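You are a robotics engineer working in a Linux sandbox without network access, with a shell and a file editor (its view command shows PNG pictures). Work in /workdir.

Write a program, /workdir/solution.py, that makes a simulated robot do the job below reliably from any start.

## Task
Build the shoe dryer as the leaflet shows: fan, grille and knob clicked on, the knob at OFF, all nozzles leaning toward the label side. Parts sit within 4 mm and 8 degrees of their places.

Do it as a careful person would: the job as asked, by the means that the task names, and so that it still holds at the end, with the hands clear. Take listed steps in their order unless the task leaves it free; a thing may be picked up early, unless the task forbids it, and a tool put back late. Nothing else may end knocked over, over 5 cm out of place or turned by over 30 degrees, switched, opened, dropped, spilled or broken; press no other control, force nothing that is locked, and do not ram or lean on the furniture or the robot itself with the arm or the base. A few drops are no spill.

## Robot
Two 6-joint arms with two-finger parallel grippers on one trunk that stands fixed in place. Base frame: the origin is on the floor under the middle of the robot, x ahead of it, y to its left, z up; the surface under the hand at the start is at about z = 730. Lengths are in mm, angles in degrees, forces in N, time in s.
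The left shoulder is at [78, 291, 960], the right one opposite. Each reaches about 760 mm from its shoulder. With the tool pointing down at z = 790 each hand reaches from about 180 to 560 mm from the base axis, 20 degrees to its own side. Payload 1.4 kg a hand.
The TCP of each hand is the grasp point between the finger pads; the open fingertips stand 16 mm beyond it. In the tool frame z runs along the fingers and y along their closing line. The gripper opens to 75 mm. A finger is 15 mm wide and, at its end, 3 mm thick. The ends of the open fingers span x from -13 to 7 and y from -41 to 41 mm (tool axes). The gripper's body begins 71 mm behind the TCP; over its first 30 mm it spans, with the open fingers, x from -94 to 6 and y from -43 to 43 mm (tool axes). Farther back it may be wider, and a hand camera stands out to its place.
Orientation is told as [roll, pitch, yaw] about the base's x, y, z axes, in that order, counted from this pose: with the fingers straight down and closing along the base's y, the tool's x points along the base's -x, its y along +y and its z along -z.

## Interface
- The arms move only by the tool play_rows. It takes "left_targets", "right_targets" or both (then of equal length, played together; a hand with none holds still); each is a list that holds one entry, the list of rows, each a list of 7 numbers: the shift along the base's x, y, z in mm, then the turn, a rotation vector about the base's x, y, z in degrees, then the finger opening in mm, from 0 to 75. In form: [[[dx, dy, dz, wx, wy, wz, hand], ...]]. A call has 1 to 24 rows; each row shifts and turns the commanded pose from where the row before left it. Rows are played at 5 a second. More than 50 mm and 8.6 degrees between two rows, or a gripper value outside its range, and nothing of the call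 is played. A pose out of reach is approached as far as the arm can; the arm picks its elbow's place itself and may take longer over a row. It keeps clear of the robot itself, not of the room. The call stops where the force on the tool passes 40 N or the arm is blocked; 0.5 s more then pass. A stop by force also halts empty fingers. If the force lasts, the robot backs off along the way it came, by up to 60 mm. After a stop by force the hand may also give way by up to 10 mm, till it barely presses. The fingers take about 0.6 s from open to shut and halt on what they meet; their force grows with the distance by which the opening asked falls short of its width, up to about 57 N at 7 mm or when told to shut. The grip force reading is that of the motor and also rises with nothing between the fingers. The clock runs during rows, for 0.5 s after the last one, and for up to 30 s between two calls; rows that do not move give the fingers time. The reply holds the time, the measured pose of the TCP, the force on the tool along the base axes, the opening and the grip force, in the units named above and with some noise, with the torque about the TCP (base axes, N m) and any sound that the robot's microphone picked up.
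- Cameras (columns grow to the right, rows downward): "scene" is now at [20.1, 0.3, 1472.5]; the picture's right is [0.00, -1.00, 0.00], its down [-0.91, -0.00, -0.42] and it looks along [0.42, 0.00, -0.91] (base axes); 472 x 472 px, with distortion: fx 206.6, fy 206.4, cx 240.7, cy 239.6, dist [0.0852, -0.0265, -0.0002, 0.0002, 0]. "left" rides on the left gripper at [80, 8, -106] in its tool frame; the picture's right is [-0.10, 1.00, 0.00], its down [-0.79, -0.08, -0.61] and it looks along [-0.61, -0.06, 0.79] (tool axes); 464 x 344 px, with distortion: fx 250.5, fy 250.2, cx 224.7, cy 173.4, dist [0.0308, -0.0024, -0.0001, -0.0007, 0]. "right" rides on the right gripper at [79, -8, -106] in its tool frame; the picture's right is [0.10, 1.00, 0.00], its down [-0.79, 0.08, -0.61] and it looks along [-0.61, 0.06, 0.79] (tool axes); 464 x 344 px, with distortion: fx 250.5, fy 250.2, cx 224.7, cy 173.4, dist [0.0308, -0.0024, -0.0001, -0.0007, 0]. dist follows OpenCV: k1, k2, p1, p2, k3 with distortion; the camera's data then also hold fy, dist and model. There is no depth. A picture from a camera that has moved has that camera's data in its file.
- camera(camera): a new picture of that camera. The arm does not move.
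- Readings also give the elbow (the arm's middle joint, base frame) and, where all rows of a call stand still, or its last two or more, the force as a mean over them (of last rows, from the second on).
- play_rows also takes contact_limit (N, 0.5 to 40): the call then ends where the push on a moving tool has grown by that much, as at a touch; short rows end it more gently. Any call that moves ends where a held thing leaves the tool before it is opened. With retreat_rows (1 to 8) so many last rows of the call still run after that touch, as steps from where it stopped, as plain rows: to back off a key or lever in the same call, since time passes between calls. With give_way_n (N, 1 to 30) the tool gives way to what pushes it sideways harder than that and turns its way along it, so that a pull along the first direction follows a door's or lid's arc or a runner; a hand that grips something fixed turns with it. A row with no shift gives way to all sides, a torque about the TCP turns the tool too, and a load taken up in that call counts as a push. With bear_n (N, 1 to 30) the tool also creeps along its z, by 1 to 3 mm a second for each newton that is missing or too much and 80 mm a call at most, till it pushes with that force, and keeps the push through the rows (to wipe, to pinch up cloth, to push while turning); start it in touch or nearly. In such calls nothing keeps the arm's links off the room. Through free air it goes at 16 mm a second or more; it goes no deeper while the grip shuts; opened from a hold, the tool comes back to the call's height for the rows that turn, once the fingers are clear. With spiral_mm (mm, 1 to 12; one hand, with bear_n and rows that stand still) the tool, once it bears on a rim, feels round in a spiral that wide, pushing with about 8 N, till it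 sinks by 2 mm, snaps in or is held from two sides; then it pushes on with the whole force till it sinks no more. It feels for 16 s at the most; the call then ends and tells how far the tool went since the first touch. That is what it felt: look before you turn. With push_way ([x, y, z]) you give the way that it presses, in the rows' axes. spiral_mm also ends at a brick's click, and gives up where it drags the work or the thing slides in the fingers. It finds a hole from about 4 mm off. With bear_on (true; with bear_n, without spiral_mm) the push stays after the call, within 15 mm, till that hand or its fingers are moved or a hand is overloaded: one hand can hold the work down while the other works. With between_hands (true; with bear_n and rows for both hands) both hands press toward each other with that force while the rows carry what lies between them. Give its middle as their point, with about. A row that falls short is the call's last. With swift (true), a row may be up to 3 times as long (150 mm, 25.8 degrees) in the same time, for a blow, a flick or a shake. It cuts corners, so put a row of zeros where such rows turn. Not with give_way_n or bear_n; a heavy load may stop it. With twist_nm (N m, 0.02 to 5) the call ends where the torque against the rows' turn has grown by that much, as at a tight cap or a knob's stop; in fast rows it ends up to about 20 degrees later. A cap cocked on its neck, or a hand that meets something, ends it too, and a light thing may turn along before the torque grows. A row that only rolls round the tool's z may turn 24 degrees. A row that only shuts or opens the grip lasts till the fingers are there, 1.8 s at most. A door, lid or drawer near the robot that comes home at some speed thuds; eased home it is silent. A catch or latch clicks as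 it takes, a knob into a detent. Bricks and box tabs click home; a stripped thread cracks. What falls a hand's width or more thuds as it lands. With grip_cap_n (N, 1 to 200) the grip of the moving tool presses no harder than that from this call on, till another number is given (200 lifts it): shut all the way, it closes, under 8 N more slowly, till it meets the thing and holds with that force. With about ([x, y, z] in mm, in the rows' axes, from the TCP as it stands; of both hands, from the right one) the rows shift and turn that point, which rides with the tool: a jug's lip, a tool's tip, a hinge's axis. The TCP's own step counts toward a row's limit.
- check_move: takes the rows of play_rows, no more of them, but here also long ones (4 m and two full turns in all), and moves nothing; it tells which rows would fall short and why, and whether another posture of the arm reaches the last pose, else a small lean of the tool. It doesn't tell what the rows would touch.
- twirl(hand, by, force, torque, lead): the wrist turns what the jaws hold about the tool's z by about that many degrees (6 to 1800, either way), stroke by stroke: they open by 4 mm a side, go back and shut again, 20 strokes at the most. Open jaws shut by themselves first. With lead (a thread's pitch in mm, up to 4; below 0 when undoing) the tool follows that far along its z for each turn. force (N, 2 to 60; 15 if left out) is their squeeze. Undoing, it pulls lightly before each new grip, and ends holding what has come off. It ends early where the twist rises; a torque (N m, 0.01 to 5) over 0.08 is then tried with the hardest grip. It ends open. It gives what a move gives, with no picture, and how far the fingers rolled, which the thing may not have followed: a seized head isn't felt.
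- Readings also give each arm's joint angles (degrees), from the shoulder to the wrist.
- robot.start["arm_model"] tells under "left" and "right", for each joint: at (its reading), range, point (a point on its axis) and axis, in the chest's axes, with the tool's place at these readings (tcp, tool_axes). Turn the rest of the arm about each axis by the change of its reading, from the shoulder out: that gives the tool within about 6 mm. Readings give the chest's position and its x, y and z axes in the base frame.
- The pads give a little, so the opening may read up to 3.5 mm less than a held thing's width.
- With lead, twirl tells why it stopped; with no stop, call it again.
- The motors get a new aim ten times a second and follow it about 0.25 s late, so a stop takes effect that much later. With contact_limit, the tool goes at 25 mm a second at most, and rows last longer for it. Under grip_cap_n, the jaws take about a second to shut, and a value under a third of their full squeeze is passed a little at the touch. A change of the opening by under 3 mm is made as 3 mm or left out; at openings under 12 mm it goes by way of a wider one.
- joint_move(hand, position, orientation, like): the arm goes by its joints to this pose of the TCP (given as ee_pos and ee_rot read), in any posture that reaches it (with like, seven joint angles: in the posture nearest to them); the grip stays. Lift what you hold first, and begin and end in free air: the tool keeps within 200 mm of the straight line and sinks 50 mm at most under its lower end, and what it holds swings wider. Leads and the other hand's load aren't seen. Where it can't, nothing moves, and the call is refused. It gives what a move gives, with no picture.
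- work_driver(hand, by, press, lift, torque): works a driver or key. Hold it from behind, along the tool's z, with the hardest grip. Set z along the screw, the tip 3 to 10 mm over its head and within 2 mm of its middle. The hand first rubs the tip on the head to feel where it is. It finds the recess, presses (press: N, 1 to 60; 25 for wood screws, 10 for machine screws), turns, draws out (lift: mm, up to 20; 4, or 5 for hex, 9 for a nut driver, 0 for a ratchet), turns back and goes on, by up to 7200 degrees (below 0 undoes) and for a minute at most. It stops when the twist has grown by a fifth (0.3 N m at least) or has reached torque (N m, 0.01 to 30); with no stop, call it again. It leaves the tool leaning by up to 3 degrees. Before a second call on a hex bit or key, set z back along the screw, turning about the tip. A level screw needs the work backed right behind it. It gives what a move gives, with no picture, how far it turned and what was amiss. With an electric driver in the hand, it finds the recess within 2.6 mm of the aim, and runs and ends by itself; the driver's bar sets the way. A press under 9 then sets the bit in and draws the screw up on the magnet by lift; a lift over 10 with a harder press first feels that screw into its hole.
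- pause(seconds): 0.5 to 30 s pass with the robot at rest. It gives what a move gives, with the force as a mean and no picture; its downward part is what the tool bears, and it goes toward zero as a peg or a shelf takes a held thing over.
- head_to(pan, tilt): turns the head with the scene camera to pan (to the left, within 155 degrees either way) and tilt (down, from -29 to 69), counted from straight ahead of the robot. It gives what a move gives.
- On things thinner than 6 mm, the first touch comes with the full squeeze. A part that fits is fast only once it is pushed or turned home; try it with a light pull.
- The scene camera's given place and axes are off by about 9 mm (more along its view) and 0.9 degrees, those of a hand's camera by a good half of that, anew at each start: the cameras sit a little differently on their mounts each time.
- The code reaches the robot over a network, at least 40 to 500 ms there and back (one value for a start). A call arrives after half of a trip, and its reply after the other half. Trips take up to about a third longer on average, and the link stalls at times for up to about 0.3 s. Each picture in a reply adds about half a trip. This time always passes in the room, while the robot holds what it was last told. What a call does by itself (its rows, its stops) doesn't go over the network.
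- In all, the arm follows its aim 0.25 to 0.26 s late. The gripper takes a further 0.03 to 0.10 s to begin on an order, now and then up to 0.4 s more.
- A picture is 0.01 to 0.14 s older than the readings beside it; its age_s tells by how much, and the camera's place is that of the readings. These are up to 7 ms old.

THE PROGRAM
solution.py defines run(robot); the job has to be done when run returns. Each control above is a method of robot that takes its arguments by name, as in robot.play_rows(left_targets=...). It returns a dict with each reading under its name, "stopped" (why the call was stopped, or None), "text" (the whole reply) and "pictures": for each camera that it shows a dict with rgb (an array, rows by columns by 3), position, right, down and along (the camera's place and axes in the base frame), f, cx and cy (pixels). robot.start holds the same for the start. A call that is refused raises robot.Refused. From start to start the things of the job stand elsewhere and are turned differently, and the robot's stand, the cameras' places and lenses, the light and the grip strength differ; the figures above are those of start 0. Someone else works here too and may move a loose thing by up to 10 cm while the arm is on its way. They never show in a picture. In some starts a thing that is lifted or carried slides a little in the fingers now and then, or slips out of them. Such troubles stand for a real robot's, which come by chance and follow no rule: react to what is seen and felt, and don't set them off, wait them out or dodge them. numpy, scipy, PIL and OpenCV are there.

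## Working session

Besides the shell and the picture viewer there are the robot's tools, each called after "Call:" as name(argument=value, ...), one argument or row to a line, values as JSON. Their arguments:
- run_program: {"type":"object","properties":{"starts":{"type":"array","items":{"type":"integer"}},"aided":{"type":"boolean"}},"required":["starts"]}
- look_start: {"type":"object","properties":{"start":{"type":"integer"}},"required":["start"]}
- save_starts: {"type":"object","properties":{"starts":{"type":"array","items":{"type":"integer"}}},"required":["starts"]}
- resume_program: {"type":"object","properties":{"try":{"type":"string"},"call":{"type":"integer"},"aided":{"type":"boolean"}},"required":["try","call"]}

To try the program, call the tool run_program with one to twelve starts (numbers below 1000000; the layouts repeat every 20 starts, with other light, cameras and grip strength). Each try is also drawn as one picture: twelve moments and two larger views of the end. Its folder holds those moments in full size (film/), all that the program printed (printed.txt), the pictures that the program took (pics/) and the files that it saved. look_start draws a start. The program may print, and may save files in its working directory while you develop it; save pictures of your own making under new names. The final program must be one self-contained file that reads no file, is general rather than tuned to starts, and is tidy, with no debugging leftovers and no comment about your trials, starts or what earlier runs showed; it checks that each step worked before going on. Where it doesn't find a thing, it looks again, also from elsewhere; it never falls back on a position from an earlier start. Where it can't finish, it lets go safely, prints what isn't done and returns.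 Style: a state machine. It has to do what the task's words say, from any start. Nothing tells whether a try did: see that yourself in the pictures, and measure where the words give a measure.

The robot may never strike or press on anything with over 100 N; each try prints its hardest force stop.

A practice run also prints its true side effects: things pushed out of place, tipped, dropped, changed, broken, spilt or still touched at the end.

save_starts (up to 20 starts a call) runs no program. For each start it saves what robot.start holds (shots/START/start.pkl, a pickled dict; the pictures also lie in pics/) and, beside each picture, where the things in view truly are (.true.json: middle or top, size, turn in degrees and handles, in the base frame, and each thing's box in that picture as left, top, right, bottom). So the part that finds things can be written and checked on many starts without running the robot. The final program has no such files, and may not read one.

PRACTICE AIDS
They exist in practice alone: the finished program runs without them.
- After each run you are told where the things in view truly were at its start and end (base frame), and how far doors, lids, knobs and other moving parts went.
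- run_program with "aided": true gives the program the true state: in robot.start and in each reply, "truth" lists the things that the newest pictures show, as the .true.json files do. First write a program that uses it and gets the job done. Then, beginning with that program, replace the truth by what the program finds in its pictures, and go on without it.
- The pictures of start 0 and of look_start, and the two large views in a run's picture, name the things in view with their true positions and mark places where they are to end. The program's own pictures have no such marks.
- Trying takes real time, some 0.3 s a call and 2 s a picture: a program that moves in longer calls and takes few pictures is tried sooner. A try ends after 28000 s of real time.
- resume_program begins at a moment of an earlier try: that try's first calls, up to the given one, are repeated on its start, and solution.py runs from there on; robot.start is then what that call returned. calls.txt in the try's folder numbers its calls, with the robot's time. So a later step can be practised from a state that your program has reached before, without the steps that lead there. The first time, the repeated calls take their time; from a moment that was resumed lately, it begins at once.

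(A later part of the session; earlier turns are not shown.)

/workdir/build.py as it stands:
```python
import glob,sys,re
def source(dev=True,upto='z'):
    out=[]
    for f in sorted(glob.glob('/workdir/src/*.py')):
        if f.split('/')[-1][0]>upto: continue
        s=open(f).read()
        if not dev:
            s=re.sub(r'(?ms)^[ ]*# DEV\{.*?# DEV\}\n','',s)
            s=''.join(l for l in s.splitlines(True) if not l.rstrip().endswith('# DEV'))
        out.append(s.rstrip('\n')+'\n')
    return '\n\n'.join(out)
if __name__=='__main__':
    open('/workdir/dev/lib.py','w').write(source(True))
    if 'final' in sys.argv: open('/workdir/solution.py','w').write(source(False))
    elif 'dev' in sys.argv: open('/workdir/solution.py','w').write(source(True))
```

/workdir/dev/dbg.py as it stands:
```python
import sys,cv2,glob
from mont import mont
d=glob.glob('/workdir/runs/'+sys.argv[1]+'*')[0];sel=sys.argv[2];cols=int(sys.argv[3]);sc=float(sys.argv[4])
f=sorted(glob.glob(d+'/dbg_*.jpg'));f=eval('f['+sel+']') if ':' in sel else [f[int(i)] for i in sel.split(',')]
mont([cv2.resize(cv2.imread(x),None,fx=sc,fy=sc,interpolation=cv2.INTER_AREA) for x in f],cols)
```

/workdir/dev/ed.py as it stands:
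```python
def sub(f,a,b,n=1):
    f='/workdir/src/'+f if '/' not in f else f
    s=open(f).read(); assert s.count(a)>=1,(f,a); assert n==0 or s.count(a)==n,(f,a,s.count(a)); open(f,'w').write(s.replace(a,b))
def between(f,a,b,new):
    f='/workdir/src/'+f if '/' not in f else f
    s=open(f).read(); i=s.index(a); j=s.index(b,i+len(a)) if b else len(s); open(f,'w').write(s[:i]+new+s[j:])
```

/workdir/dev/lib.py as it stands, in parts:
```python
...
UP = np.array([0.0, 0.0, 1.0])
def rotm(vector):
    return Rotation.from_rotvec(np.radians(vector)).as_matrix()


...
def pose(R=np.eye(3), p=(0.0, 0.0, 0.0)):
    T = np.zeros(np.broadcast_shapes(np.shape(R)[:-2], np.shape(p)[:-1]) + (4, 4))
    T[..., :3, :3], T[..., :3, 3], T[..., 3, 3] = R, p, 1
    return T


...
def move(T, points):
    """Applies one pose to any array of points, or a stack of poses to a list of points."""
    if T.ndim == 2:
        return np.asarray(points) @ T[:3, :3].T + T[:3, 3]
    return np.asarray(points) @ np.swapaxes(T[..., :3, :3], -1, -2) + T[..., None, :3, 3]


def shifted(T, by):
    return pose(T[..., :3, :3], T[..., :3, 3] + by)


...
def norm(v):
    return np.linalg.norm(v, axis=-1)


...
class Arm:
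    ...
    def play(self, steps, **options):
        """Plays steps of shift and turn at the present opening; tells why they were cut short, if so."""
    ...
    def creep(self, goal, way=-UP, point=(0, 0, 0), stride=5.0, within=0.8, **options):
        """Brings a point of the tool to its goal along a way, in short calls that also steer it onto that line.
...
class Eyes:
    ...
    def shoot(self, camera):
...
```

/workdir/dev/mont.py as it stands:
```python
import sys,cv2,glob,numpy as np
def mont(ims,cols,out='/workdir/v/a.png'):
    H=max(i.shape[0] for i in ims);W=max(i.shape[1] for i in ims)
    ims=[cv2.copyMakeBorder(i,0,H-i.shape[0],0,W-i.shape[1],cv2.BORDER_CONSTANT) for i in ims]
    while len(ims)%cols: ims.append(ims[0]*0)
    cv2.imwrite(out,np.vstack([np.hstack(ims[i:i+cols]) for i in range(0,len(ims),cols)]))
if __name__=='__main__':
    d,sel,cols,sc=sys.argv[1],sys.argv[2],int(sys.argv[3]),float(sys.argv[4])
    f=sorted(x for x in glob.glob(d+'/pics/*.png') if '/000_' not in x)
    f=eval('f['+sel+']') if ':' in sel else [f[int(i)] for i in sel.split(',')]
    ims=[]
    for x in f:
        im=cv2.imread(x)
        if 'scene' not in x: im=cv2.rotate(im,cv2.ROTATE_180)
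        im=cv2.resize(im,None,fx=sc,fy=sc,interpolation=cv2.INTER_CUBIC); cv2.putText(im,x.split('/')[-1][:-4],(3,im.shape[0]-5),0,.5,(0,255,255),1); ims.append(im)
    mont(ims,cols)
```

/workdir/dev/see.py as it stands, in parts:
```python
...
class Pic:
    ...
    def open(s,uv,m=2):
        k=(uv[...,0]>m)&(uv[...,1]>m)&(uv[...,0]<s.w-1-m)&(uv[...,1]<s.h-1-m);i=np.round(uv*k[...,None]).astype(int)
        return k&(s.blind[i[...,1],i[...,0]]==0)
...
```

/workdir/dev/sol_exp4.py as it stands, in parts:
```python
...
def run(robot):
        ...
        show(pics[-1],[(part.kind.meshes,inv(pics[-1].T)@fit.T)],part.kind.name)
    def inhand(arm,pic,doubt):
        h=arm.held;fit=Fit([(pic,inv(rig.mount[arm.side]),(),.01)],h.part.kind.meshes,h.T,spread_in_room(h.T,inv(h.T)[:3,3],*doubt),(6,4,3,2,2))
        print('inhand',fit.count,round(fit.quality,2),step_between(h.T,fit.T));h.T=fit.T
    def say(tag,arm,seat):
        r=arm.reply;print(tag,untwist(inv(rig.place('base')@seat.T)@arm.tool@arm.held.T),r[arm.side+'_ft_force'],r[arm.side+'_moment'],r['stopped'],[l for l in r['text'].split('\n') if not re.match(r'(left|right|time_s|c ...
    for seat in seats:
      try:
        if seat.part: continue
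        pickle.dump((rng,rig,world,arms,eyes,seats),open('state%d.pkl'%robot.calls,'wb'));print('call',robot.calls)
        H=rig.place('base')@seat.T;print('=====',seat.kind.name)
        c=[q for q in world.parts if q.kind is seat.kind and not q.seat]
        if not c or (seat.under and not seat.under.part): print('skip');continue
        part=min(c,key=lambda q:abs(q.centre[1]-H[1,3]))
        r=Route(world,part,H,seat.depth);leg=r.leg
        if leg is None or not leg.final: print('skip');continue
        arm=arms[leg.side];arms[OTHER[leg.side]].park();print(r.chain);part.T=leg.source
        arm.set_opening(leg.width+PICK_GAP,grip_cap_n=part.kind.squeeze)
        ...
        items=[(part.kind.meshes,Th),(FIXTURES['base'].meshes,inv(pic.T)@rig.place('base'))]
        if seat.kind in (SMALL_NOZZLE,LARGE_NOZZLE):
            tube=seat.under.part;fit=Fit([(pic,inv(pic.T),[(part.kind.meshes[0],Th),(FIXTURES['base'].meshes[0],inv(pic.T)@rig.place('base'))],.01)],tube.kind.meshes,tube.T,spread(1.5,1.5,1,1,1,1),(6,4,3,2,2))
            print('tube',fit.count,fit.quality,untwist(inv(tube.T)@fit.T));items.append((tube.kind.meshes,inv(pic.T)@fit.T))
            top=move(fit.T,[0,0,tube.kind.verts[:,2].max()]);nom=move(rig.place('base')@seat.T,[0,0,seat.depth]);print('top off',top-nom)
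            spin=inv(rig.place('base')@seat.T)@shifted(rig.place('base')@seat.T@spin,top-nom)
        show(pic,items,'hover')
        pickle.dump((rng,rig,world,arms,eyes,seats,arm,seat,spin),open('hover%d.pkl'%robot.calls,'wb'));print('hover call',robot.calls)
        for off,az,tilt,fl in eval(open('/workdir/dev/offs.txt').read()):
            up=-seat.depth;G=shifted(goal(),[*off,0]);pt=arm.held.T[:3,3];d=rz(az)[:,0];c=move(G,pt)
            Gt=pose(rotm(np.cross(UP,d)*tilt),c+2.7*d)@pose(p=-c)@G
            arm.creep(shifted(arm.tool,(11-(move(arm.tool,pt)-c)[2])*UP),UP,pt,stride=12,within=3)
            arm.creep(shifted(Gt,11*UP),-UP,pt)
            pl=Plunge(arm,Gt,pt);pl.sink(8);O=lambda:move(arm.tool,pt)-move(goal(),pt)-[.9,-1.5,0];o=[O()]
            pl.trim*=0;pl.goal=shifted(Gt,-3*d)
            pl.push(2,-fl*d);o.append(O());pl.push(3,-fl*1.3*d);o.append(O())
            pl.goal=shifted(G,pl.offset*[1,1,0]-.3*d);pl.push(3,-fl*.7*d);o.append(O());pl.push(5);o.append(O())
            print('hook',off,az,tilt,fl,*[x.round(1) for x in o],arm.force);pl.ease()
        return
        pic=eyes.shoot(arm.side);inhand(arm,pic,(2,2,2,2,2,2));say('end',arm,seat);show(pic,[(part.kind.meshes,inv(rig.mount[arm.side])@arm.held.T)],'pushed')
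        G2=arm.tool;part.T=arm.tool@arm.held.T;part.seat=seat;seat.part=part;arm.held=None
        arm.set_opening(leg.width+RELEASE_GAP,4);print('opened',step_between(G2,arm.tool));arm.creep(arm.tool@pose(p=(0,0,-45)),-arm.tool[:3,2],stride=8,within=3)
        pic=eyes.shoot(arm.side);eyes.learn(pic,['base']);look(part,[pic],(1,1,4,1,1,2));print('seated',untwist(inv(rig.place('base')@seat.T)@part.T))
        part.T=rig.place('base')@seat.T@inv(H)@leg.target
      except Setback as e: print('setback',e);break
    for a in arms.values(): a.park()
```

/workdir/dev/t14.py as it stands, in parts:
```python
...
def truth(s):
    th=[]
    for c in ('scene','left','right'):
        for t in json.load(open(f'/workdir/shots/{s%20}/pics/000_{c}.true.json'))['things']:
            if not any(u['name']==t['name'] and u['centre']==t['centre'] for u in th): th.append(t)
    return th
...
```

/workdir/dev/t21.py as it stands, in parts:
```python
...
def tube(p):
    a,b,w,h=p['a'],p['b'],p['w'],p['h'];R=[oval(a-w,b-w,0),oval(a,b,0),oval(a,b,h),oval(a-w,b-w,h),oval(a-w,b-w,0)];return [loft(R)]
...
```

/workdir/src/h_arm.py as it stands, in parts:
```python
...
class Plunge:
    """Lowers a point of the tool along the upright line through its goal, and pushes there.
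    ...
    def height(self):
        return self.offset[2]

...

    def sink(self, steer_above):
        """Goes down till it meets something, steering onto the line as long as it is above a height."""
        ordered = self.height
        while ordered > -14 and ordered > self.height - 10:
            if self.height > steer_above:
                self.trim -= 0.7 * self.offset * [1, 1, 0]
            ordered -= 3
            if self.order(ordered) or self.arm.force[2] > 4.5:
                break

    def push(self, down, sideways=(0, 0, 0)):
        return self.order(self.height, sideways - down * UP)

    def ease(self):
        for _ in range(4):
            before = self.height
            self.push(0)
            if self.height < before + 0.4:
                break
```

Call:
resume_program(
  try="024_start31",
  call=231,
)

```text
start 31: the program ran to its end; ended at 801 s after 384 calls; force stops 0; side effects: dryer grille is still touched; picture: runs/026_start31/film.png
truly, at the start (base frame, mm): white dryer base middle [485.0, -80.0, 775.0], turned -90.0 degrees; blue air filter middle [290.0, -41.0, 747.0], turned 175.0 degrees; short air tube middle [511.0, 158.0, 777.0], turned 15.0 degrees; small orange nozzle middle [444.0, 215.0, 771.0], turned -12.0 degrees; short air tube middle [606.0, -441.0, 767.0], turned 87.0 degrees; small orange nozzle middle [465.0, -299.0, 751.0], turned 66.0 degrees; long air tube middle [588.0, 167.0, 805.0], turned -92.0 degrees; large orange nozzle middle [409.0, 340.0, 770.0], turned 29.0 degrees; long air tube middle [487.0, -489.0, 805.0], turned -13.0 degrees; large orange nozzle middle [482.0, -375.0, 754.0], turned 98.0 degrees; black fan rotor middle [273.0, 87.0, 754.0], turned -137.0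 degrees; grey fan grille middle [330.0, -132.0, 749.0], turned -90.0 degrees; black timer knob middle [330.0, -207.0, 748.0], turned -140.0 degrees; brown work board middle [430.0, -80.0, 744.0], turned -90.0 degrees
truly, at the end (base frame, mm): white dryer base middle [485.0, -80.0, 775.0], turned -90.0 degrees; blue air filter middle [447.0, -48.0, 808.0], turned -154.0 degrees; short air tube middle [511.0, 158.0, 777.0], turned 15.0 degrees; small orange nozzle middle [444.0, 215.0, 771.0], turned -12.0 degrees; short air tube middle [606.0, -441.0, 767.0], turned 87.0 degrees; long air tube middle [588.0, 167.0, 805.0], turned -92.0 degrees; large orange nozzle middle [409.0, 340.0, 770.0], turned 29.0 degrees; long air tube middle [487.0, -489.0, 805.0], turned -13.0 degrees; large orange nozzle middle [482.0, -375.0, 754.0], turned 98.0 degrees; grey fan grille middle [447.0, -44.0, 814.0], turned -104.0 degrees; black timer knob middle [443.0, -124.0, 809.0], turned -92.0 degrees; brown work board middle [430.0, -80.0, 744.0], turned -90.0 degrees; dryer leaflet middle [810.0, -80.0, 863.0], turned -90.0 degrees
 -0.12   0.47 165.17] [2.2, 0.5, 0.7] [-0.02, -0.01, 0.03] None []
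hover call 261
hook (0, 0) 0 5 3 [2.5 0.6 6. ] [-3.3  0.6  4.3] [-3.5  0.4  3.7] [-3.8  0.4  1.4] [-1.5 -0.2  0.8] [-0.4  0.   5. ]
hook (0.9, -1.5) 0 5 3 [4.2 1.2 5.7] [-2.9  0.9  6.2] [-3.4  0.8  3.4] [-3.6  1.   2. ] [-1.9  0.9  0.8] [-2.  -1.8  4.9]
hook (2, -3) 0 5 3 [ 3.7 -0.8  5.7] [-3.4  0.4  4. ] [-3.7  0.5  3.8] [-4.3  0.4  1.9] [-2.3  1.3  0.9] [1.9 1.6 6. ]
hook (2.4, -0.2) 0 5 3 [ 2.4 -0.6  2.3] [0.1 1.1 2.4] [-0.4  1.3  2.1] [-0.4  1.6  2.6] [0.2 1.2 2. ] [-3.5 -2.8 14.4]
hook (-0.6, -2.7) 0 5 3 [1.2 0.3 3.8] [-3.7  0.1  4.7] [-4.1  0.2  4.4] [-4.1  0.2  2.2] [-2.3  0.7  1.4] [1.5 1.4 2.6]
hook (0, 0) 90 5 3 [-0.6  3.3  3.5] [-0.8 -3.3  3.6] [-0.7 -3.7  3.4] [-0.6 -3.3  2.2] [-0.1 -1.5  1.3] [0.4 0.2 3.7]
hook (0.9, -1.5) 90 5 3 [1.4 3.  5.2] [-0.6 -3.7  3.8] [-0.9 -4.   2.8] [-0.7 -3.1  2.1] [-0.4 -1.   1.3] [-1.   0.5  4.5]
hook (2, -3) 90 5 3 [1.1 0.5 5.8] [-0.5 -3.7  5.8] [-0.5 -3.8  3.7] [-0.3 -3.5  2.1] [-0.2 -1.7  1.1] [-0.3  0.2  4.6]
hook (2.4, -0.2) 90 5 3 [2.3 3.2 6.5] [ 1.3 -3.2  6.8] [ 1.7 -3.5  7.2] [ 1.3 -3.3  4.7] [ 1.6 -1.5  4.1] [0.6 0.6 5.3]
hook (-0.6, -2.7) 90 5 3 [-1.1  2.2  4. ] [-0.8 -3.9  4.8] [-0.7 -4.3  4.6] [-0.3 -3.1  2.9] [-0.3 -1.3  2.3] [0.1 1.4 5.1]
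hook (0, 0) 180 5 3 [-4.   1.2  4.9] [ 0.8 -1.9  4.1] [ 1.2 -2.1  2.9] [ 1.  -2.   2.9] [-0.3 -0.8  2.5] [1.5 1.9 4. ]
hook (0.9, -1.5) 180 5 3 [-0.8  1.6  6.8] [1.4 0.4 6.9] [1.7 0.4 6.8] [4.6 0.9 4.8] [2.6 2.7 4.6] [1.1 1.6 4. ]
hook (2, -3) 180 5 3 [-1.   0.7  6.2] [ 0.7 -0.6  6.3] [ 0.9 -0.6  6.2] [ 0.5 -0.1  4.4] [-0.8  0.6  4.2] [2.9 2.1 6.1]
hook (2.4, -0.2) 180 5 3 [1.1 3.1 7.3] [ 5.6 -0.1  7.6] [ 5.9 -0.2  7.4] [5.4 0.2 4.9] [4.3 1.2 4.6] [-0.5 -0.1  3.7]
hook (-0.6, -2.7) 180 5 3 [-3.2 -0.9  3.1] [ 1.  -2.2  3.3] [ 1.2 -2.3  3.2] [ 1.2 -1.9  2.7] [ 0.1 -1.3  2.3] [-1.5 -1.4  3.2]
hook (0, 0) 270 5 3 [-1.6 -1.   6.6] [-2.9  2.   6.6] [-3.   2.4  6.6] [-1.8  5.9  4.8] [-1.5  4.3  4.4] [-0.3 -0.4  4.6]
hook (0.9, -1.5) 270 5 3 [-0.  -1.8  3. ] [-1.3  1.9  2.9] [-1.5  2.2  2.8] [-1.7  2.2  2.8] [-1.2  1.5  2.5] [ 2.4 -0.2  3.5]
hook (2, -3) 270 5 3 [ 1.7 -3.9  5.3] [0.2 0.4 5.6] [-1.4  1.9  3.2] [-1.8  2.6  3.2] [-1.   1.   2.4] [ 1.1 -0.3  3.4]
hook (2.4, -0.2) 270 5 3 [ 1.2 -0.1  6.6] [ 1.4 10.   7.3] [ 2.2 17.5  7.1] [ 2.8 30.3  5.1] [ 4.4 27.1  4.6] [1.  3.2 5.3]
hook (-0.6, -2.7) 270 5 3 [-1.1 -3.8 10.1] [-1.9  2.9  4. ] [-2.3  4.4  1.9] [-1.9  3.8  0.8] [-1.3  2.2  0.5] [-1.4  1.1 19.9]
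```

```bash
cd /workdir; grep hook runs/026*/printed.txt | head -5 | sed 's/  */ /g'
```

```text
hook (0, 0) 0 5 3 [2.5 0.6 6. ] [-3.3 0.6 4.3] [-3.5 0.4 3.7] [-3.8 0.4 1.4] [-1.5 -0.2 0.8] [-0.4 0. 5. ]
hook (0.9, -1.5) 0 5 3 [4.2 1.2 5.7] [-2.9 0.9 6.2] [-3.4 0.8 3.4] [-3.6 1. 2. ] [-1.9 0.9 0.8] [-2. -1.8 4.9]
hook (2, -3) 0 5 3 [ 3.7 -0.8 5.7] [-3.4 0.4 4. ] [-3.7 0.5 3.8] [-4.3 0.4 1.9] [-2.3 1.3 0.9] [1.9 1.6 6. ]
hook (2.4, -0.2) 0 5 3 [ 2.4 -0.6 2.3] [0.1 1.1 2.4] [-0.4 1.3 2.1] [-0.4 1.6 2.6] [0.2 1.2 2. ] [-3.5 -2.8 14.4]
hook (-0.6, -2.7) 0 5 3 [1.2 0.3 3.8] [-3.7 0.1 4.7] [-4.1 0.2 4.4] [-4.1 0.2 2.2] [-2.3 0.7 1.4] [1.5 1.4 2.6]
```

```bash
cd /workdir; python3 - <<'E'
s=open('/workdir/dev/sol_exp4.py').read()
a=s.index('        for off,az');b=s.index("        pic=eyes.shoot(arm.side);inhand(arm,pic,(2,2,2,2,2,2));say('end'")
s=s[:a]+'''        for off,sp,tilt in eval(open('/workdir/dev/offs.txt').read()):
            up=-seat.depth;G=shifted(goal(),[*off,0]);pt=arm.held.T[:3,3];d=rz(0)[:,0];c=move(G,pt)
            Gt=pose(rotm(np.cross(UP,d)*tilt),c)@pose(p=-c)@G
            arm.creep(shifted(arm.tool,(20-(move(arm.tool,pt)-c)[2])*UP),UP,pt,stride=12,within=3)
            arm.creep(shifted(Gt,9*UP),-UP,pt,stride=3)
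            O=lambda:move(arm.tool,pt)-move(goal(),pt)-[.9,-1.5,0];o=[O()];t=arm.reply['time_s']
            arm.play(np.zeros((8,6)),bear_n=8,push_way=[0,0,-1],spiral_mm=sp);o.append(O())
            print('spiral',off,sp,tilt,*[x.round(1) for x in o],arm.force,round(arm.reply['time_s']-t),str(arm.reply['stopped'])[30:70])
        return
'''+s[b:]
open('/workdir/solution.py','w').write(s)
E
echo "[(o,sp,t) for sp,t in ((3,0),(6,0),(4,4)) for o in ((0,0),(2,-3),(2.4,-.2),(-.6,-2.7))]" > dev/offs.txt
```

```text
(no output)
```

Call:
resume_program(
  try="024_start31",
  call=231,
)

```text
start 31: the program ran to its end; ended at 731 s after 202 calls; force stops 0; side effects: dryer grille is still touched; picture: runs/027_start31/film.png
truly, at the start (base frame, mm): white dryer base middle [485.0, -80.0, 775.0], turned -90.0 degrees; blue air filter middle [290.0, -41.0, 747.0], turned 175.0 degrees; short air tube middle [511.0, 158.0, 777.0], turned 15.0 degrees; small orange nozzle middle [444.0, 215.0, 771.0], turned -12.0 degrees; short air tube middle [606.0, -441.0, 767.0], turned 87.0 degrees; small orange nozzle middle [465.0, -299.0, 751.0], turned 66.0 degrees; long air tube middle [588.0, 167.0, 805.0], turned -92.0 degrees; large orange nozzle middle [409.0, 340.0, 770.0], turned 29.0 degrees; long air tube middle [487.0, -489.0, 805.0], turned -13.0 degrees; large orange nozzle middle [482.0, -375.0, 754.0], turned 98.0 degrees; black fan rotor middle [273.0, 87.0, 754.0], turned -137.0 degrees; grey fan grille middle [330.0, -132.0, 749.0], turned -90.0 degrees; black timer knob middle [330.0, -207.0, 748.0], turned -140.0 degrees; brown work board middle [430.0, -80.0, 744.0], turned -90.0 degrees
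truly, at the end (base frame, mm): white dryer base middle [486.0, -80.0, 775.0], turned -90.0 degrees; blue air filter middle [449.0, -48.0, 807.0], turned -168.0 degrees; short air tube middle [511.0, 158.0, 777.0], turned 15.0 degrees; small orange nozzle middle [444.0, 215.0, 771.0], turned -12.0 degrees; short air tube middle [606.0, -441.0, 767.0], turned 87.0 degrees; long air tube middle [588.0, 167.0, 805.0], turned -92.0 degrees; large orange nozzle middle [409.0, 340.0, 770.0], turned 29.0 degrees; long air tube middle [487.0, -489.0, 805.0], turned -13.0 degrees; large orange nozzle middle [482.0, -375.0, 754.0], turned 98.0 degrees; grey fan grille middle [448.0, -49.0, 816.0], turned -105.0 degrees; black timer knob middle [444.0, -124.0, 809.0], turned -92.0 degrees; brown work board middle [430.0, -80.0, 744.0], turned -90.0 degrees; dryer leaflet middle [810.0, -80.0, 863.0], turned -90.0 degrees
call 231
===== grille
[('right', [331.0, -132.0, 740.0], 0), ('right', [447.0, -48.0, 800.0], 0)]
look grille 82 0.85 [-0.88 -0.09  0.66  0.01 -0.01 -0.09]
look grille 93 0.82 [ 0.33 -0.18  0.42  0.01 -0.08  0.05]
at [ 0.16 -0.18 -0.06  0.2  -0.43 -0.09]
width 56.3 57 52.4
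inhand 79 1.0 [ 2.53 -0.65 -0.05  0.11  0.73 -0.09]
inhand 79 0.84 [-0.11 -0.03  0.2  -0.09 -0.27 -0.03]
{'base': True} ('base', 177, 0.9, 4.91, 2.26)
hover [ -0.83  -1.23  40.95   0.57   0.15 165.19] [-2.6, -1.9, 0.1] [-0.03, -0.01, 0.0] None []
inhand 79 0.76 [-0.06 -0.    0.06  0.03 -0.07 -0.03]
{'base': True} ('base', 176, 0.89, 0.95, 1.25)
hover [ -2.13   1.75  25.44   0.81   0.05 165.13] [-2.0, -2.2, -0.9] [0.0, -0.03, -0.01] None []
hover call 262
spiral (0, 0) 3 0 [-0.2  1.4  9.3] [0.7 2.8 4.3] [-2.9 -1.7  9.3] 18 
spiral (2, -3) 3 0 [ 0.7 -1.2  7.9] [ 2.7 -0.8  3.8] [-4.5 -2.1  9.9] 18 
spiral (2.4, -0.2) 3 0 [2.  1.8 5.9] [3.7 0.7 4.1] [ 0.3  0.6 10.7] 18 
spiral (-0.6, -2.7) 3 0 [-1.7 -1.4  7.9] [-0.1 -0.6  4.2] [-3.7 -2.3 10.3] 18 
spiral (0, 0) 6 0 [-0.9  1.3  5.6] [1.5 0.3 4.1] [ 2.1  4.2 11.6] 18 
spiral (2, -3) 6 0 [ 1.4 -0.5  6.1] [ 1.8 -1.3  4.5] [ 3.1  1.2 10.5] 18 
spiral (2.4, -0.2) 6 0 [1.8 1.8 9.7] [1.2 1.5 4.8] [ 2.1  1.6 11.2] 18 
spiral (-0.6, -2.7) 6 0 [-1.4 -0.8  5.8] [-1.8 -0.2  3.7] [ 1.1 -0.8  9.8] 18 
spiral (0, 0) 4 4 [-1.   1.2  9.5] [-0.4  0.6  5.1] [-3.  -1.3  9.1] 18 
spiral (2, -3) 4 4 [ 1.2 -1.8  5.5] [ 4.6 -1.9  2.2] [-4.8 -1.9  9.4] 18 
spiral (2.4, -0.2) 4 4 [1.4 1.5 7.2] [3.4 0.4 5.1] [-2.   1.6  9.2] 18 
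spiral (-0.6, -2.7) 4 4 [-1.4 -1.6  7.8] [ 0.8 -1.9  4.5] [-5.9 -2.7  9.2] 18
```

```bash
cd /workdir
python3 - <<'E'
import sys; sys.path.insert(0,'dev')
from ed import *
sub('h_arm.py','''    def sink(self, steer_above):
        """Goes down till it meets something, steering onto the line as long as it is above a height."""
        ordered = self.height
        while ordered > -14 and ordered > self.height - 10:''','''    def sink(self, steer_above, floor=-5.0):
        """Goes down to a floor or till it meets something, steering onto the line as long as it is above a height."""
        ordered = self.height
        while self.height > floor and ordered > self.height - 10:''')
s=open('/workdir/dev/sol_exp4.py').read()
s=s.replace("        if seat.part: continue\n","        if seat.part or seats.index(seat) not in (6,8): continue\n")
a=s.index('        for off,az');b=s.index("        pic=eyes.shoot(arm.side);inhand(arm,pic,(2,2,2,2,2,2));say('end'")
s=s[:a]+'''        good=[];up=-seat.depth;pt=arm.held.T[:3,3];D=seat.depth
        for off in eval(open('/workdir/dev/offs.txt').read()):
            G=shifted(goal(),[*off,0])
            arm.creep(shifted(arm.tool,(D+12-(move(arm.tool,pt)-move(G,pt))[2])*UP),UP,pt,stride=12,within=3)
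            arm.creep(shifted(G,(D+7)*UP),-UP,pt)
            pl=Plunge(arm,G,pt);pl.sink(D+3,D-4);o=pl.offset;print('peck',off,(o+[*off,0]).round(1),arm.force);pl.ease()
            if o[2]<D-3: good.append((o+[*off,0])[:2])
        for k in range(5):
            G=shifted(goal(),[*np.mean(good,0),0])
            arm.creep(shifted(arm.tool,(D+12-(move(arm.tool,pt)-move(G,pt))[2])*UP),UP,pt,stride=12,within=3)
            arm.creep(shifted(G,(D+7)*UP),-UP,pt)
            pl=Plunge(arm,G,pt);pl.sink(D+3);say('sunk',arm,seat)
            if pl.height<D-3: break
            pl.ease()
        for n in (5,10,15,20,25,30):
            if pl.push(n): print('STOP');break
            say('push %d'%n,arm,seat)
            if pl.clicked or norm(arm.force)>31: break
        pl.ease();say('eased',arm,seat)
'''+s[b:]
open('/workdir/solution.py','w').write(s);open('/workdir/dev/sol_exp5.py','w').write(s)
E
python3 build.py; echo 024_start31/state282.pkl > dev/resume.txt; echo "[(x,y) for x in (0,-1.5,1.5) for y in (0,-1.5,1.5)]+[(3,0),(-3,0),(0,3),(0,-3)]" > dev/offs.txt
```

```text
(no output)
```

Call:
resume_program(
  try="024_start31",
  call=331,
)

```text
start 31: the program ran to its end; ended at 464 s after 15 calls; force stops 0; side effects: dryer tube2 is still touched; picture: runs/028_start31/film.png
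truly, at the start (base frame, mm): white dryer base middle [485.0, -80.0, 775.0], turned -90.0 degrees; blue air filter middle [290.0, -41.0, 747.0], turned 175.0 degrees; short air tube middle [511.0, 158.0, 777.0], turned 15.0 degrees; small orange nozzle middle [444.0, 215.0, 771.0], turned -12.0 degrees; short air tube middle [606.0, -441.0, 767.0], turned 87.0 degrees; small orange nozzle middle [465.0, -299.0, 751.0], turned 66.0 degrees; long air tube middle [588.0, 167.0, 805.0], turned -92.0 degrees; large orange nozzle middle [409.0, 340.0, 770.0], turned 29.0 degrees; long air tube middle [487.0, -489.0, 805.0], turned -13.0 degrees; large orange nozzle middle [482.0, -375.0, 754.0], turned 98.0 degrees; black fan rotor middle [273.0, 87.0, 754.0], turned -137.0 degrees; grey fan grille middle [330.0, -132.0, 749.0], turned -90.0 degrees; black timer knob middle [330.0, -207.0, 748.0], turned -140.0 degrees; brown work board middle [430.0, -80.0, 744.0], turned -90.0 degrees
truly, at the end (base frame, mm): white dryer base middle [532.0, 25.0, 775.0], turned -56.0 degrees; blue air filter middle [482.0, 31.0, 807.0], turned -132.0 degrees; short air tube middle [496.0, 186.0, 777.0], turned 31.0 degrees; small orange nozzle middle [444.0, 215.0, 771.0], turned -12.0 degrees; short air tube middle [606.0, -441.0, 767.0], turned 87.0 degrees; small orange nozzle middle [465.0, -299.0, 751.0], turned 66.0 degrees; long air tube middle [265.0, 482.0, 1025.0], turned -41.0 degrees; large orange nozzle middle [409.0, 340.0, 770.0], turned 29.0 degrees; long air tube middle [487.0, -489.0, 805.0], turned -12.0 degrees; large orange nozzle middle [482.0, -375.0, 754.0], turned 99.0 degrees; grey fan grille middle [482.0, 31.0, 811.0], turned -72.0 degrees; black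 timer knob middle [521.0, -35.0, 809.0], turned -58.0 degrees
call 282
===== short tube
[('left', [512.0, 158.0, 740.0], 20), ('left', [444.0, 28.0, 780.0], 20)]
look short tube 73 0.04 [-2.89  1.1  -0.13 -0.02 -0.02  0.05]
  stopped left 449.6 stopped in row 7 (left hand): the arm was blocked (hand on something outside); the commanded pose is now the measured one
look short tube 68 0.04 [-1.52  0.15 -0.42 -0.01  0.    0.07]
  stopped left 456.9 stopped in row 7 (left hand): the arm was blocked (hand on something outside); the commanded pose is now the measured one
at [-30.24  44.28 -64.57   9.22  11.73  -1.32]
width 41.8 26.4 52.1
setback empty
```

Call:
resume_program(
  try="024_start31",
  call=282,
)

```text
start 31: the program ran to its end; ended at 927 s after 455 calls; force stops 0; side effects: none; picture: runs/029_start31/film.png
truly, at the start (base frame, mm): white dryer base middle [485.0, -80.0, 775.0], turned -90.0 degrees; blue air filter middle [290.0, -41.0, 747.0], turned 175.0 degrees; short air tube middle [511.0, 158.0, 777.0], turned 15.0 degrees; small orange nozzle middle [444.0, 215.0, 771.0], turned -12.0 degrees; short air tube middle [606.0, -441.0, 767.0], turned 87.0 degrees; small orange nozzle middle [465.0, -299.0, 751.0], turned 66.0 degrees; long air tube middle [588.0, 167.0, 805.0], turned -92.0 degrees; large orange nozzle middle [409.0, 340.0, 770.0], turned 29.0 degrees; long air tube middle [487.0, -489.0, 805.0], turned -13.0 degrees; large orange nozzle middle [482.0, -375.0, 754.0], turned 98.0 degrees; black fan rotor middle [273.0, 87.0, 754.0], turned -137.0 degrees; grey fan grille middle [330.0, -132.0, 749.0], turned -90.0 degrees; black timer knob middle [330.0, -207.0, 748.0], turned -140.0 degrees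; brown work board middle [430.0, -80.0, 744.0], turned -90.0 degrees
truly, at the end (base frame, mm): white dryer base middle [485.0, -80.0, 775.0], turned -90.0 degrees; blue air filter middle [447.0, -47.0, 807.0], turned -165.0 degrees; short air tube middle [445.0, 28.0, 821.0], turned -89.0 degrees; small orange nozzle middle [434.0, 27.0, 876.0], turned -84.0 degrees; short air tube middle [606.0, -441.0, 767.0], turned 87.0 degrees; small orange nozzle middle [465.0, -300.0, 751.0], turned 66.0 degrees; long air tube middle [588.0, 167.0, 805.0], turned -92.0 degrees; large orange nozzle middle [409.0, 340.0, 770.0], turned 29.0 degrees; long air tube middle [487.0, -489.0, 805.0], turned -13.0 degrees; large orange nozzle middle [482.0, -375.0, 754.0], turned 98.0 degrees; grey fan grille middle [447.0, -48.0, 811.0], turned -106.0 degrees; black timer knob middle [443.0, -124.0, 809.0], turned -92.0 degrees
.33  0.33  5.27  0.62  0.29 -0.79]
call 523
===== small nozzle
[('left', [447.0, 224.0, 740.0], 10), ('left', [444.0, 28.0, 843.0], 10)]
look small nozzle 87 0.33 [-0.59  0.01  0.22  0.13 -0.16 -1.38]
look small nozzle 131 0.66 [-0.52  1.68  0.88 -0.25  0.24  0.49]
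at [-0.37  0.16  0.99 -0.26  0.41  0.55]
width 33.0 33.52 52.6
inhand 133 0.47 [-1.07 -0.4   1.66 -0.42 -0.92 -0.74]
inhand 129 0.38 [ 0.08 -0.29  0.02  0.21  0.05 -0.1 ]
{'base': True} ('base', 142, 0.96, 1.22, 2.48)
hover [-4.99 -1.14 39.6  -0.65  0.28 -0.01] [-3.3, 1.4, -0.8] [0.04, 0.0, 0.01] None []
inhand 131 0.37 [ 0.06  0.05 -0.07  0.03  0.01 -0.03]
{'base': True} ('base', 139, 0.94, 3.11, 1.67)
hover [ 0.77 -1.82 21.74 -0.23 -0.23 -0.06] [0.2, 0.6, -0.9] [0.02, 0.01, 0.0] None []
tube 59 0.7273946944098015 [-0.52 -0.14  0.62 -0.48  0.05 -0.12]
top off [0.5  0.45 0.64]
hover call 555
peck (0, 0) [ 2.  -1.6  4.9] [ 0.8 -0.1  0.8]
peck (0, -1.5) [-0.5 -0.1  5. ] [ 0.9 -1.3  0.1]
peck (0, 1.5) [-0.   2.8  7.8] [ 1.8 -1.4  1.3]
peck (-1.5, 0) [-2.2  0.7  6.4] [ 1.7 -0.9  0.3]
peck (-1.5, -1.5) [-1.1 -0.7 14. ] [ 1.2 -2.2  5.2]
peck (-1.5, 1.5) [-0.7  0.5  7.2] [-0.5 -0.9  0.9]
peck (1.5, 0) [1.5 0.3 7.3] [ 0.5 -0.4  1.3]
peck (1.5, -1.5) [ 2.  -2.   5.6] [0.5 0.  0.9]
peck (1.5, 1.5) [3.4 2.  5.4] [ 1.4 -2.7  1. ]
peck (3, 0) [ 3.5 -0.5  0.7] [-0.6  0.8  0.4]
peck (-3, 0) [-3.2  0.  14.2] [ 2.  -1.5  4.3]
peck (0, 3) [ 0.1  3.2 13.9] [ 2.8 -2.   5. ]
peck (0, -3) [-0.5 -5.1 13.6] [ 0.6 -1.8  4.3]
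sunk [-1.23  2.65  0.68  0.8  -0.49 -0.  ] [2.0, -2.5, 4.1] [0.12, 0.04, 0.02] None []
push 5 [-1.15  1.74  0.35  0.21  0.03 -0.11] [-1.3, 1.7, 3.4] [-0.02, -0.03, 0.03] None []
push 10 [-1.26  1.78 -0.36  0.12  0.03 -0.11] [-1.5, 1.0, 8.0] [0.08, -0.12, -0.02] None []
push 15 [-1.57  1.3  -1.15  0.12  0.03 -0.11] [-0.9, 1.0, 12.9] [0.15, -0.11, 0.02] None []
push 20 [-1.54  0.84 -1.97  0.03  0.13 -0.19] [-0.8, -0.2, 18.8] [0.16, -0.12, -0.03] None []
push 25 [-2.25  0.56 -3.15  0.03  0.13 -0.19] [-1.6, 0.7, 23.6] [0.2, -0.07, 0.06] None []
push 30 [-3.18 -1.14 -5.7  -0.45  0.45 -0.23] [0.8, -0.6, 28.1] [0.22, -0.14, 0.02] None []
eased [-1.6   2.71  6.94  0.69 -0.39  0.01] [-1.8, 1.6, -0.3] [0.0, 0.02, 0.02] None []
inhand 137 0.44 [ 1.08 -0.57 -0.83  0.69  0.23 -0.21]
end [-1.06  1.49  7.58  0.44 -1.09  0.1 ] [-1.8, 1.6, -0.3] [0.0, 0.02, 0.02] None []
opened [-0.  -0.2 -0.  -0.  -0.1 -0. ]
look small nozzle 99 0.1 [-0.14  0.08 -1.42  0.01 -0.   -0.04]
seated [-1.16  1.36  6.16  0.44 -1.08  0.07]
```

```bash
cd /workdir; grep -E "=====|peck|sunk|push|eased|opened|seated|end |stopped|STOP|tube|top" runs/029*/printed.txt | cut -c1-150 | sed 's/  */ /g' | head -36
```

```text
===== short tube
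look short tube 100 0.75 [-2.85 -0.18 1.22 -0.06 0.16 1.55]
look short tube 114 0.64 [-0.37 1.9 1.01 -0.02 0.01 -0.09]
peck (0, 0) [-0.9 0.5 20.3] [ 1. -0.3 4.8]
peck (0, -1.5) [-0.4 -1.6 19.6] [ 1.8 -0.9 4.8]
peck (0, 1.5) [ 0.4 1.2 19.8] [ 2.2 -0.8 3.6]
peck (-1.5, 0) [-2.4 -0.3 20.3] [ 1.4 -1. 4.7]
peck (-1.5, -1.5) [ 0.3 -2.2 20.1] [ 5. -2.6 5.1]
peck (-1.5, 1.5) [-2.5 2.5 20.1] [ 0.8 -0.4 5.6]
peck (1.5, 0) [ 0.7 0.8 19.8] [ 1.3 -1.3 3.2]
peck (1.5, -1.5) [ 2.7 -1.7 19.6] [0.2 0.5 3.7]
peck (1.5, 1.5) [ 1.8 2.9 16. ] [ 1.3 -1.5 0.4]
peck (3, 0) [ 1.8 0.3 13.5] [-0.1 0.4 0.6]
peck (-3, 0) [-1.5 -0.8 20. ] [ 3.2 -1.7 4.4]
peck (0, 3) [ 1.6 3.1 14.5] [-0.9 0.8 -0.1]
peck (0, -3) [-0. -3.3 19.7] [ 0.5 -1.1 5. ]
sunk [-2.19 1.34 4.18 0.45 -0.34 0.11] [-0.3, -0.4, 4.2] [0.1, 0.02, -0.02] None []
push 5 [-2.7 1.44 3.93 0.08 -0.13 0.08] [4.7, -2.0, 5.9] [0.11, 0.08, 0.05] None []
push 10 [-3.02 0.84 3.03 -0.01 -0.03 -0.05] [0.2, -0.3, 9.4] [0.07, 0.03, 0.03] None []
push 15 [-3.83 0.45 2.13 -0.19 0.07 -0.02] [-1.3, 0.5, 14.6] [0.09, 0.02, 0.01] None []
push 20 [-4.24 -0.34 1.35 -0.09 0.07 -0.08] [1.3, -0.4, 20.2] [0.12, 0.07, -0.02] None []
push 25 [-5.9 -2.4 -0.98 -0.55 0.47 0.16] [0.0, -0.3, 25.0] [0.13, 0.03, 0.06] None []
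push 30 [-7.59 -4.76 -5.98 -1.1 0.87 0.07] [0.0, -0.7, 28.4] [0.16, 0.01, -0.04] None []
eased [-1.77 1.31 4.57 0.08 -0.43 -0.13] [-1.2, 1.3, -0.5] [-0.06, -0.01, 0.03] None []
end [-2.22 2.04 4.35 0.87 0.17 -0.51] [-1.2, 1.3, -0.5] [-0.06, -0.01, 0.03] None []
opened [-0. 0.2 0.1 -0. 0. 0.1]
look short tube 81 0.69 [-1.7 0.11 0.91 0.13 0.26 -0.27]
seated [-2.33 0.33 5.27 0.62 0.29 -0.79]
===== small nozzle
tube 59 0.7273946944098015 [-0.52 -0.14 0.62 -0.48 0.05 -0.12]
top off [0.5 0.45 0.64]
peck (0, 0) [ 2. -1.6 4.9] [ 0.8 -0.1 0.8]
peck (0, -1.5) [-0.5 -0.1 5. ] [ 0.9 -1.3 0.1]
peck (0, 1.5) [-0. 2.8 7.8] [ 1.8 -1.4 1.3]
peck (-1.5, 0) [-2.2 0.7 6.4] [ 1.7 -0.9 0.3]
peck (-1.5, -1.5) [-1.1 -0.7 14. ] [ 1.2 -2.2 5.2]
```

```bash
cd /workdir
grep -E "inhand|hover|base'" runs/029*/printed.txt | head -8 | cut -c1-120; cd dev; python3 dbg.py 029 '1,3,4,7,8,9' 3 0.62
```

```text
inhand 95 0.44 [-0.26  0.01 -0.03  0.35  0.42 -0.37]
inhand 96 0.52 [-0.75 -0.03  0.32 -0.07 -0.03  0.03]
{'base': True} ('base', 155, 1.0, 2.28, 2.58)
hover [-2.03 -0.44 44.62 -0.31  0.49  0.6 ] [-2.4, 1.6, -1.2] [0.04, -0.01, 0.01] None []
inhand 91 0.5 [-0.15  0.13  0.66 -0.33  0.27  0.17]
{'base': True} ('base', 170, 0.99, 13.49, 1.48)
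hover [ 1.01 -0.94 27.25  0.27  0.28 -0.86] [1.6, -1.9, -0.2] [0.02, 0.01, 0.02] None []
hover call 317
```

View /workdir/v/a.png

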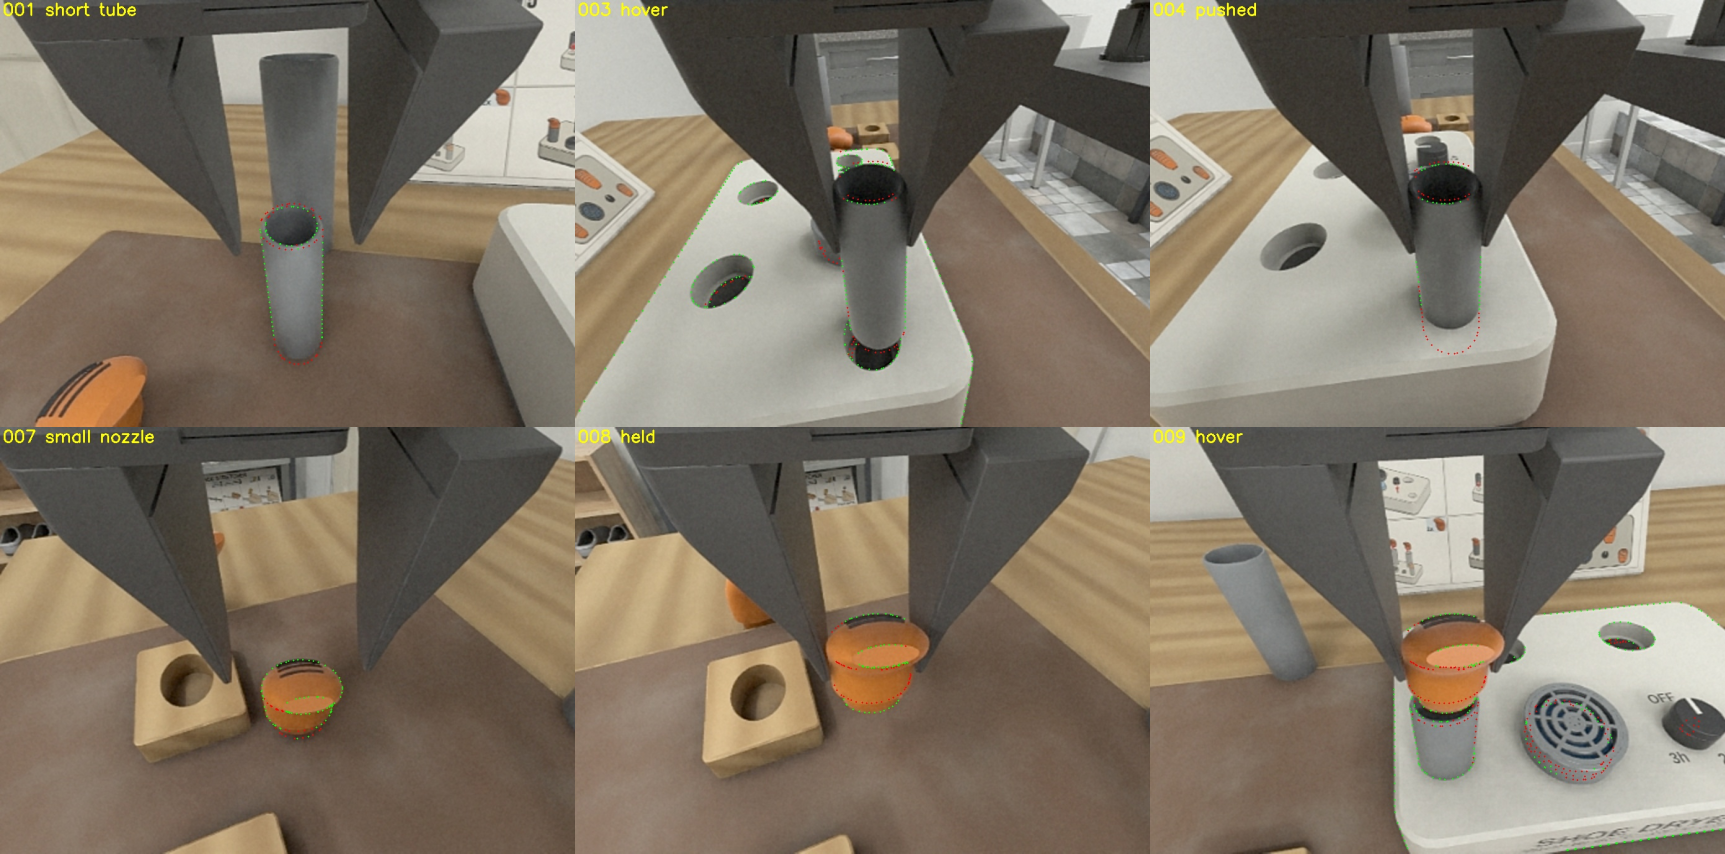

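```bash
cd /workdir; cat dev/sh.py; python3 - <<'E'
import sys; sys.path.insert(0,'dev')
from t14 import truth
seen=set()
for s in (10,11,18):
  for t in truth(s):
    if t['tilt']==0 and t['name'] not in seen: seen.add(t['name']);print(t['name'],t['size'],t['foot_top_z'],{k:v for k,v in t.items() if k not in ('name','size','centre','yaw','tilt','box','foot_top_z')})
E
```

```text
import pickle,sys,json
sys.path.insert(0,'/workdir/dev')
from lib import *
from mont import mont
np.set_printoptions(precision=2,suppress=True,linewidth=200)
def draw(pic,items,sc=2,crop=None,gamma=.7,step=3):
    im=cv2.resize((255*(pic.raw[...,::-1]/255.)**gamma).astype(np.uint8),None,fx=sc,fy=sc,interpolation=cv2.INTER_CUBIC);U=[]
    for mesh,T in items:
        P,N,rim=mesh.outline(inv(T)[:3,3],step/250);C=move(T,P);uv=(pic.pixel(C)+.5)*sc-.5;ok=(C[:,2]>10)
        for u,r in zip(uv[ok],rim[ok]): cv2.circle(im,(int(round(u[0])),int(round(u[1]))),1 if sc>2 else 0,(0,255,0) if r else (255,255,0),-1)
        U.append(uv[ok])
    if crop:
        U=np.vstack(U);c=(U.min(0)+U.max(0))/2 if len(U) else np.array([0.,0]);im=cv2.getRectSubPix(im,(crop,crop),(float(round(c[0]))+.5,float(round(c[1]))+.5))
    return im if pic.camera=='scene' else cv2.rotate(im,cv2.ROTATE_180)
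def shape_ba(build,par,free,groups,colour=None,reaches=(6,5,4,3,3,2.5,2,2,2,2),sig=3,slack=1.,rslack=.15,select=None,pose_sd=(5,5,5,3,3,3),quiet=False):
    "groups: list of dict(T=world pose, views=[(pic,frame)], sd=optional). per-view 6-dof slack"
    p0=dict(par);n=len(free)
    for g in groups: g.setdefault('slip',np.zeros((len(g['views']),6)));g.setdefault('T0',g['T'])
    sg_=np.array([sig[k] if isinstance(sig,dict) else sig for k in free])
    for it,reach in enumerate(reaches):
        mesh=Mesh(colour,*build(par));D=[]
        for k in free:
            q=dict(par);q[k]+=.01;D.append((np.concatenate(build(q))[mesh.keep].reshape(-1,3)[mesh.first]-mesh.verts)/.01)
        N=n+sum(6+6*len(g['views']) for g in groups);H=np.zeros((N,N));b=np.zeros(N);H[:n,:n]+=np.diag(1/sg_**2);b[:n]+=np.array([par[k]-p0[k] for k in free])/sg_**2;o=n;R=[]
        for g in groups:
            g['o']=o;W=1/np.array(g.get('sd',pose_sd))**2;ig=np.arange(o,o+6);H[ig,ig]+=W;b[ig]+=W*untwist(inv(g['T0'])@g['T']);o+=6
            for (pic,frame),slip in zip(g['views'],g['slip']):
                iv=np.arange(o,o+6);o+=6;W=1/np.array([slack]*3+[rslack]*3)**2;H[iv,iv]+=W;b[iv]+=W*slip
                T=twist(slip)@frame@g['T'];M=Match(pic,[mesh],T,reach,select=select,spacing=2)
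                if not len(M.points): continue
                r=M.miss(T);J=M.slopes(T);E,u=M.last
                Js=np.array([dot(J[:,:3],d[E[:,0]]*u+d[E[:,1]]*(1-u)) for d in D]).T.reshape(len(r),n)
                pull=J[:,:3]@T[:3,:3].T;Jv=np.c_[pull,np.radians(np.cross(move(T,M.points),pull))]
                J=np.c_[Js,J,Jv];s=max(.45,reach/4);w=M.weight/(1+(r/s)**2)**1.5/s**2/2;ix=np.r_[:n,ig,iv]
                H[np.ix_(ix,ix)]+=J.T@(J*w[:,None]);b[ix]+=J.T@(w*r);R.append(abs(r[M.weight>.3]))
        x=-np.linalg.solve(H,b)
        for k,d in zip(free,x): par[k]=float(par[k]+d)
        for g in groups:
            o=g['o'];g['T']=g['T']@twist(x[o:o+6]);g['slip']+=x[o+6:o+6+g['slip'].size].reshape(-1,6)
    sd=np.sqrt(np.diag(np.linalg.inv(H)))
    if not quiet: print('med',np.median(np.concatenate(R)).round(3),' '.join(f'{k}={par[k]:.2f}({s:.2f})' for k,s in zip(free,sd)))
    return Mesh(colour,*build(par))
def shown(mesh,g,idx=None,**kw): return [draw(p,[(mesh,twist(s)@f@g['T'])],**kw) for i,((p,f),s) in enumerate(zip(g['views'],g['slip'])) if idx is None or i in idx]
def load_survey(run,f='survey'):
    rig,white,P=pickle.load(open(f'/workdir/runs/{run}/{f}.pkl','rb'))
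    for p in P: p.image=cv2.GaussianBlur(p.raw.astype(np.float32),(0,0),.7);p.shade(white[p.camera])
    return rig,white,P
def hitdraw(pic,items,sc=1.5,others=()):
    im=(255*(pic.raw[...,::-1]/255.)**.7).astype(np.uint8);im[pic.blind>0]=im[pic.blind>0]//2+np.array([50,0,0],np.uint8)
    im=cv2.resize(im,None,fx=sc,fy=sc,interpolation=cv2.INTER_CUBIC)
    for meshes,T in items:
        M=Match(pic,meshes,T,2,[o for o in others if o[0] not in meshes]);uv=(pic.pixel(move(T,M.points))+.5)*sc-.5;ok=(abs(M.miss(T))<1)&(M.weight>.15)
        for u,o in zip(uv,ok): cv2.circle(im,(int(round(u[0])),int(round(u[1]))),1,(0,255,0) if o else (0,0,255),-1)
    return im if pic.camera=='scene' else cv2.rotate(im,cv2.ROTATE_180)
def tonedraw(p):
    t=p.tones;im=t['dark'][...,None]*[0,200,0]+t['white'][...,None]*[255,255,255]+t['orange'][...,None]*[0,60,255]+t['blue'][...,None]*[255,60,0]+t['wood'][...,None]*[0,110,130]
    im=np.clip(im,0,255).astype(np.uint8);im[p.blind>0]//=3
    return im if p.camera=='scene' else cv2.rotate(im,cv2.ROTATE_180)
white dryer base [280.0, 170.0, 71.0] [740.0, 811.0] {}
blue air filter [45.0, 45.0, 15.0] [740.0, 755.0] {}
short air tube [33.0, 26.0, 75.0] [740.0, 815.0] {}
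small orange nozzle [34.0, 47.0, 62.0] [740.0, 802.0] {}
long air tube [42.0, 33.0, 130.0] [740.0, 870.0] {}
large orange nozzle [44.0, 67.0, 80.0] [740.0, 820.0] {}
black fan rotor [38.0, 38.0, 29.0] [740.0, 769.0] {}
grey fan grille [57.0, 57.0, 19.0] [740.0, 759.0] {}
black timer knob [27.0, 27.0, 17.0] [740.0, 757.0] {}
brown work board [840.0, 320.0, 28.0] [730.0, 758.0] {}
```

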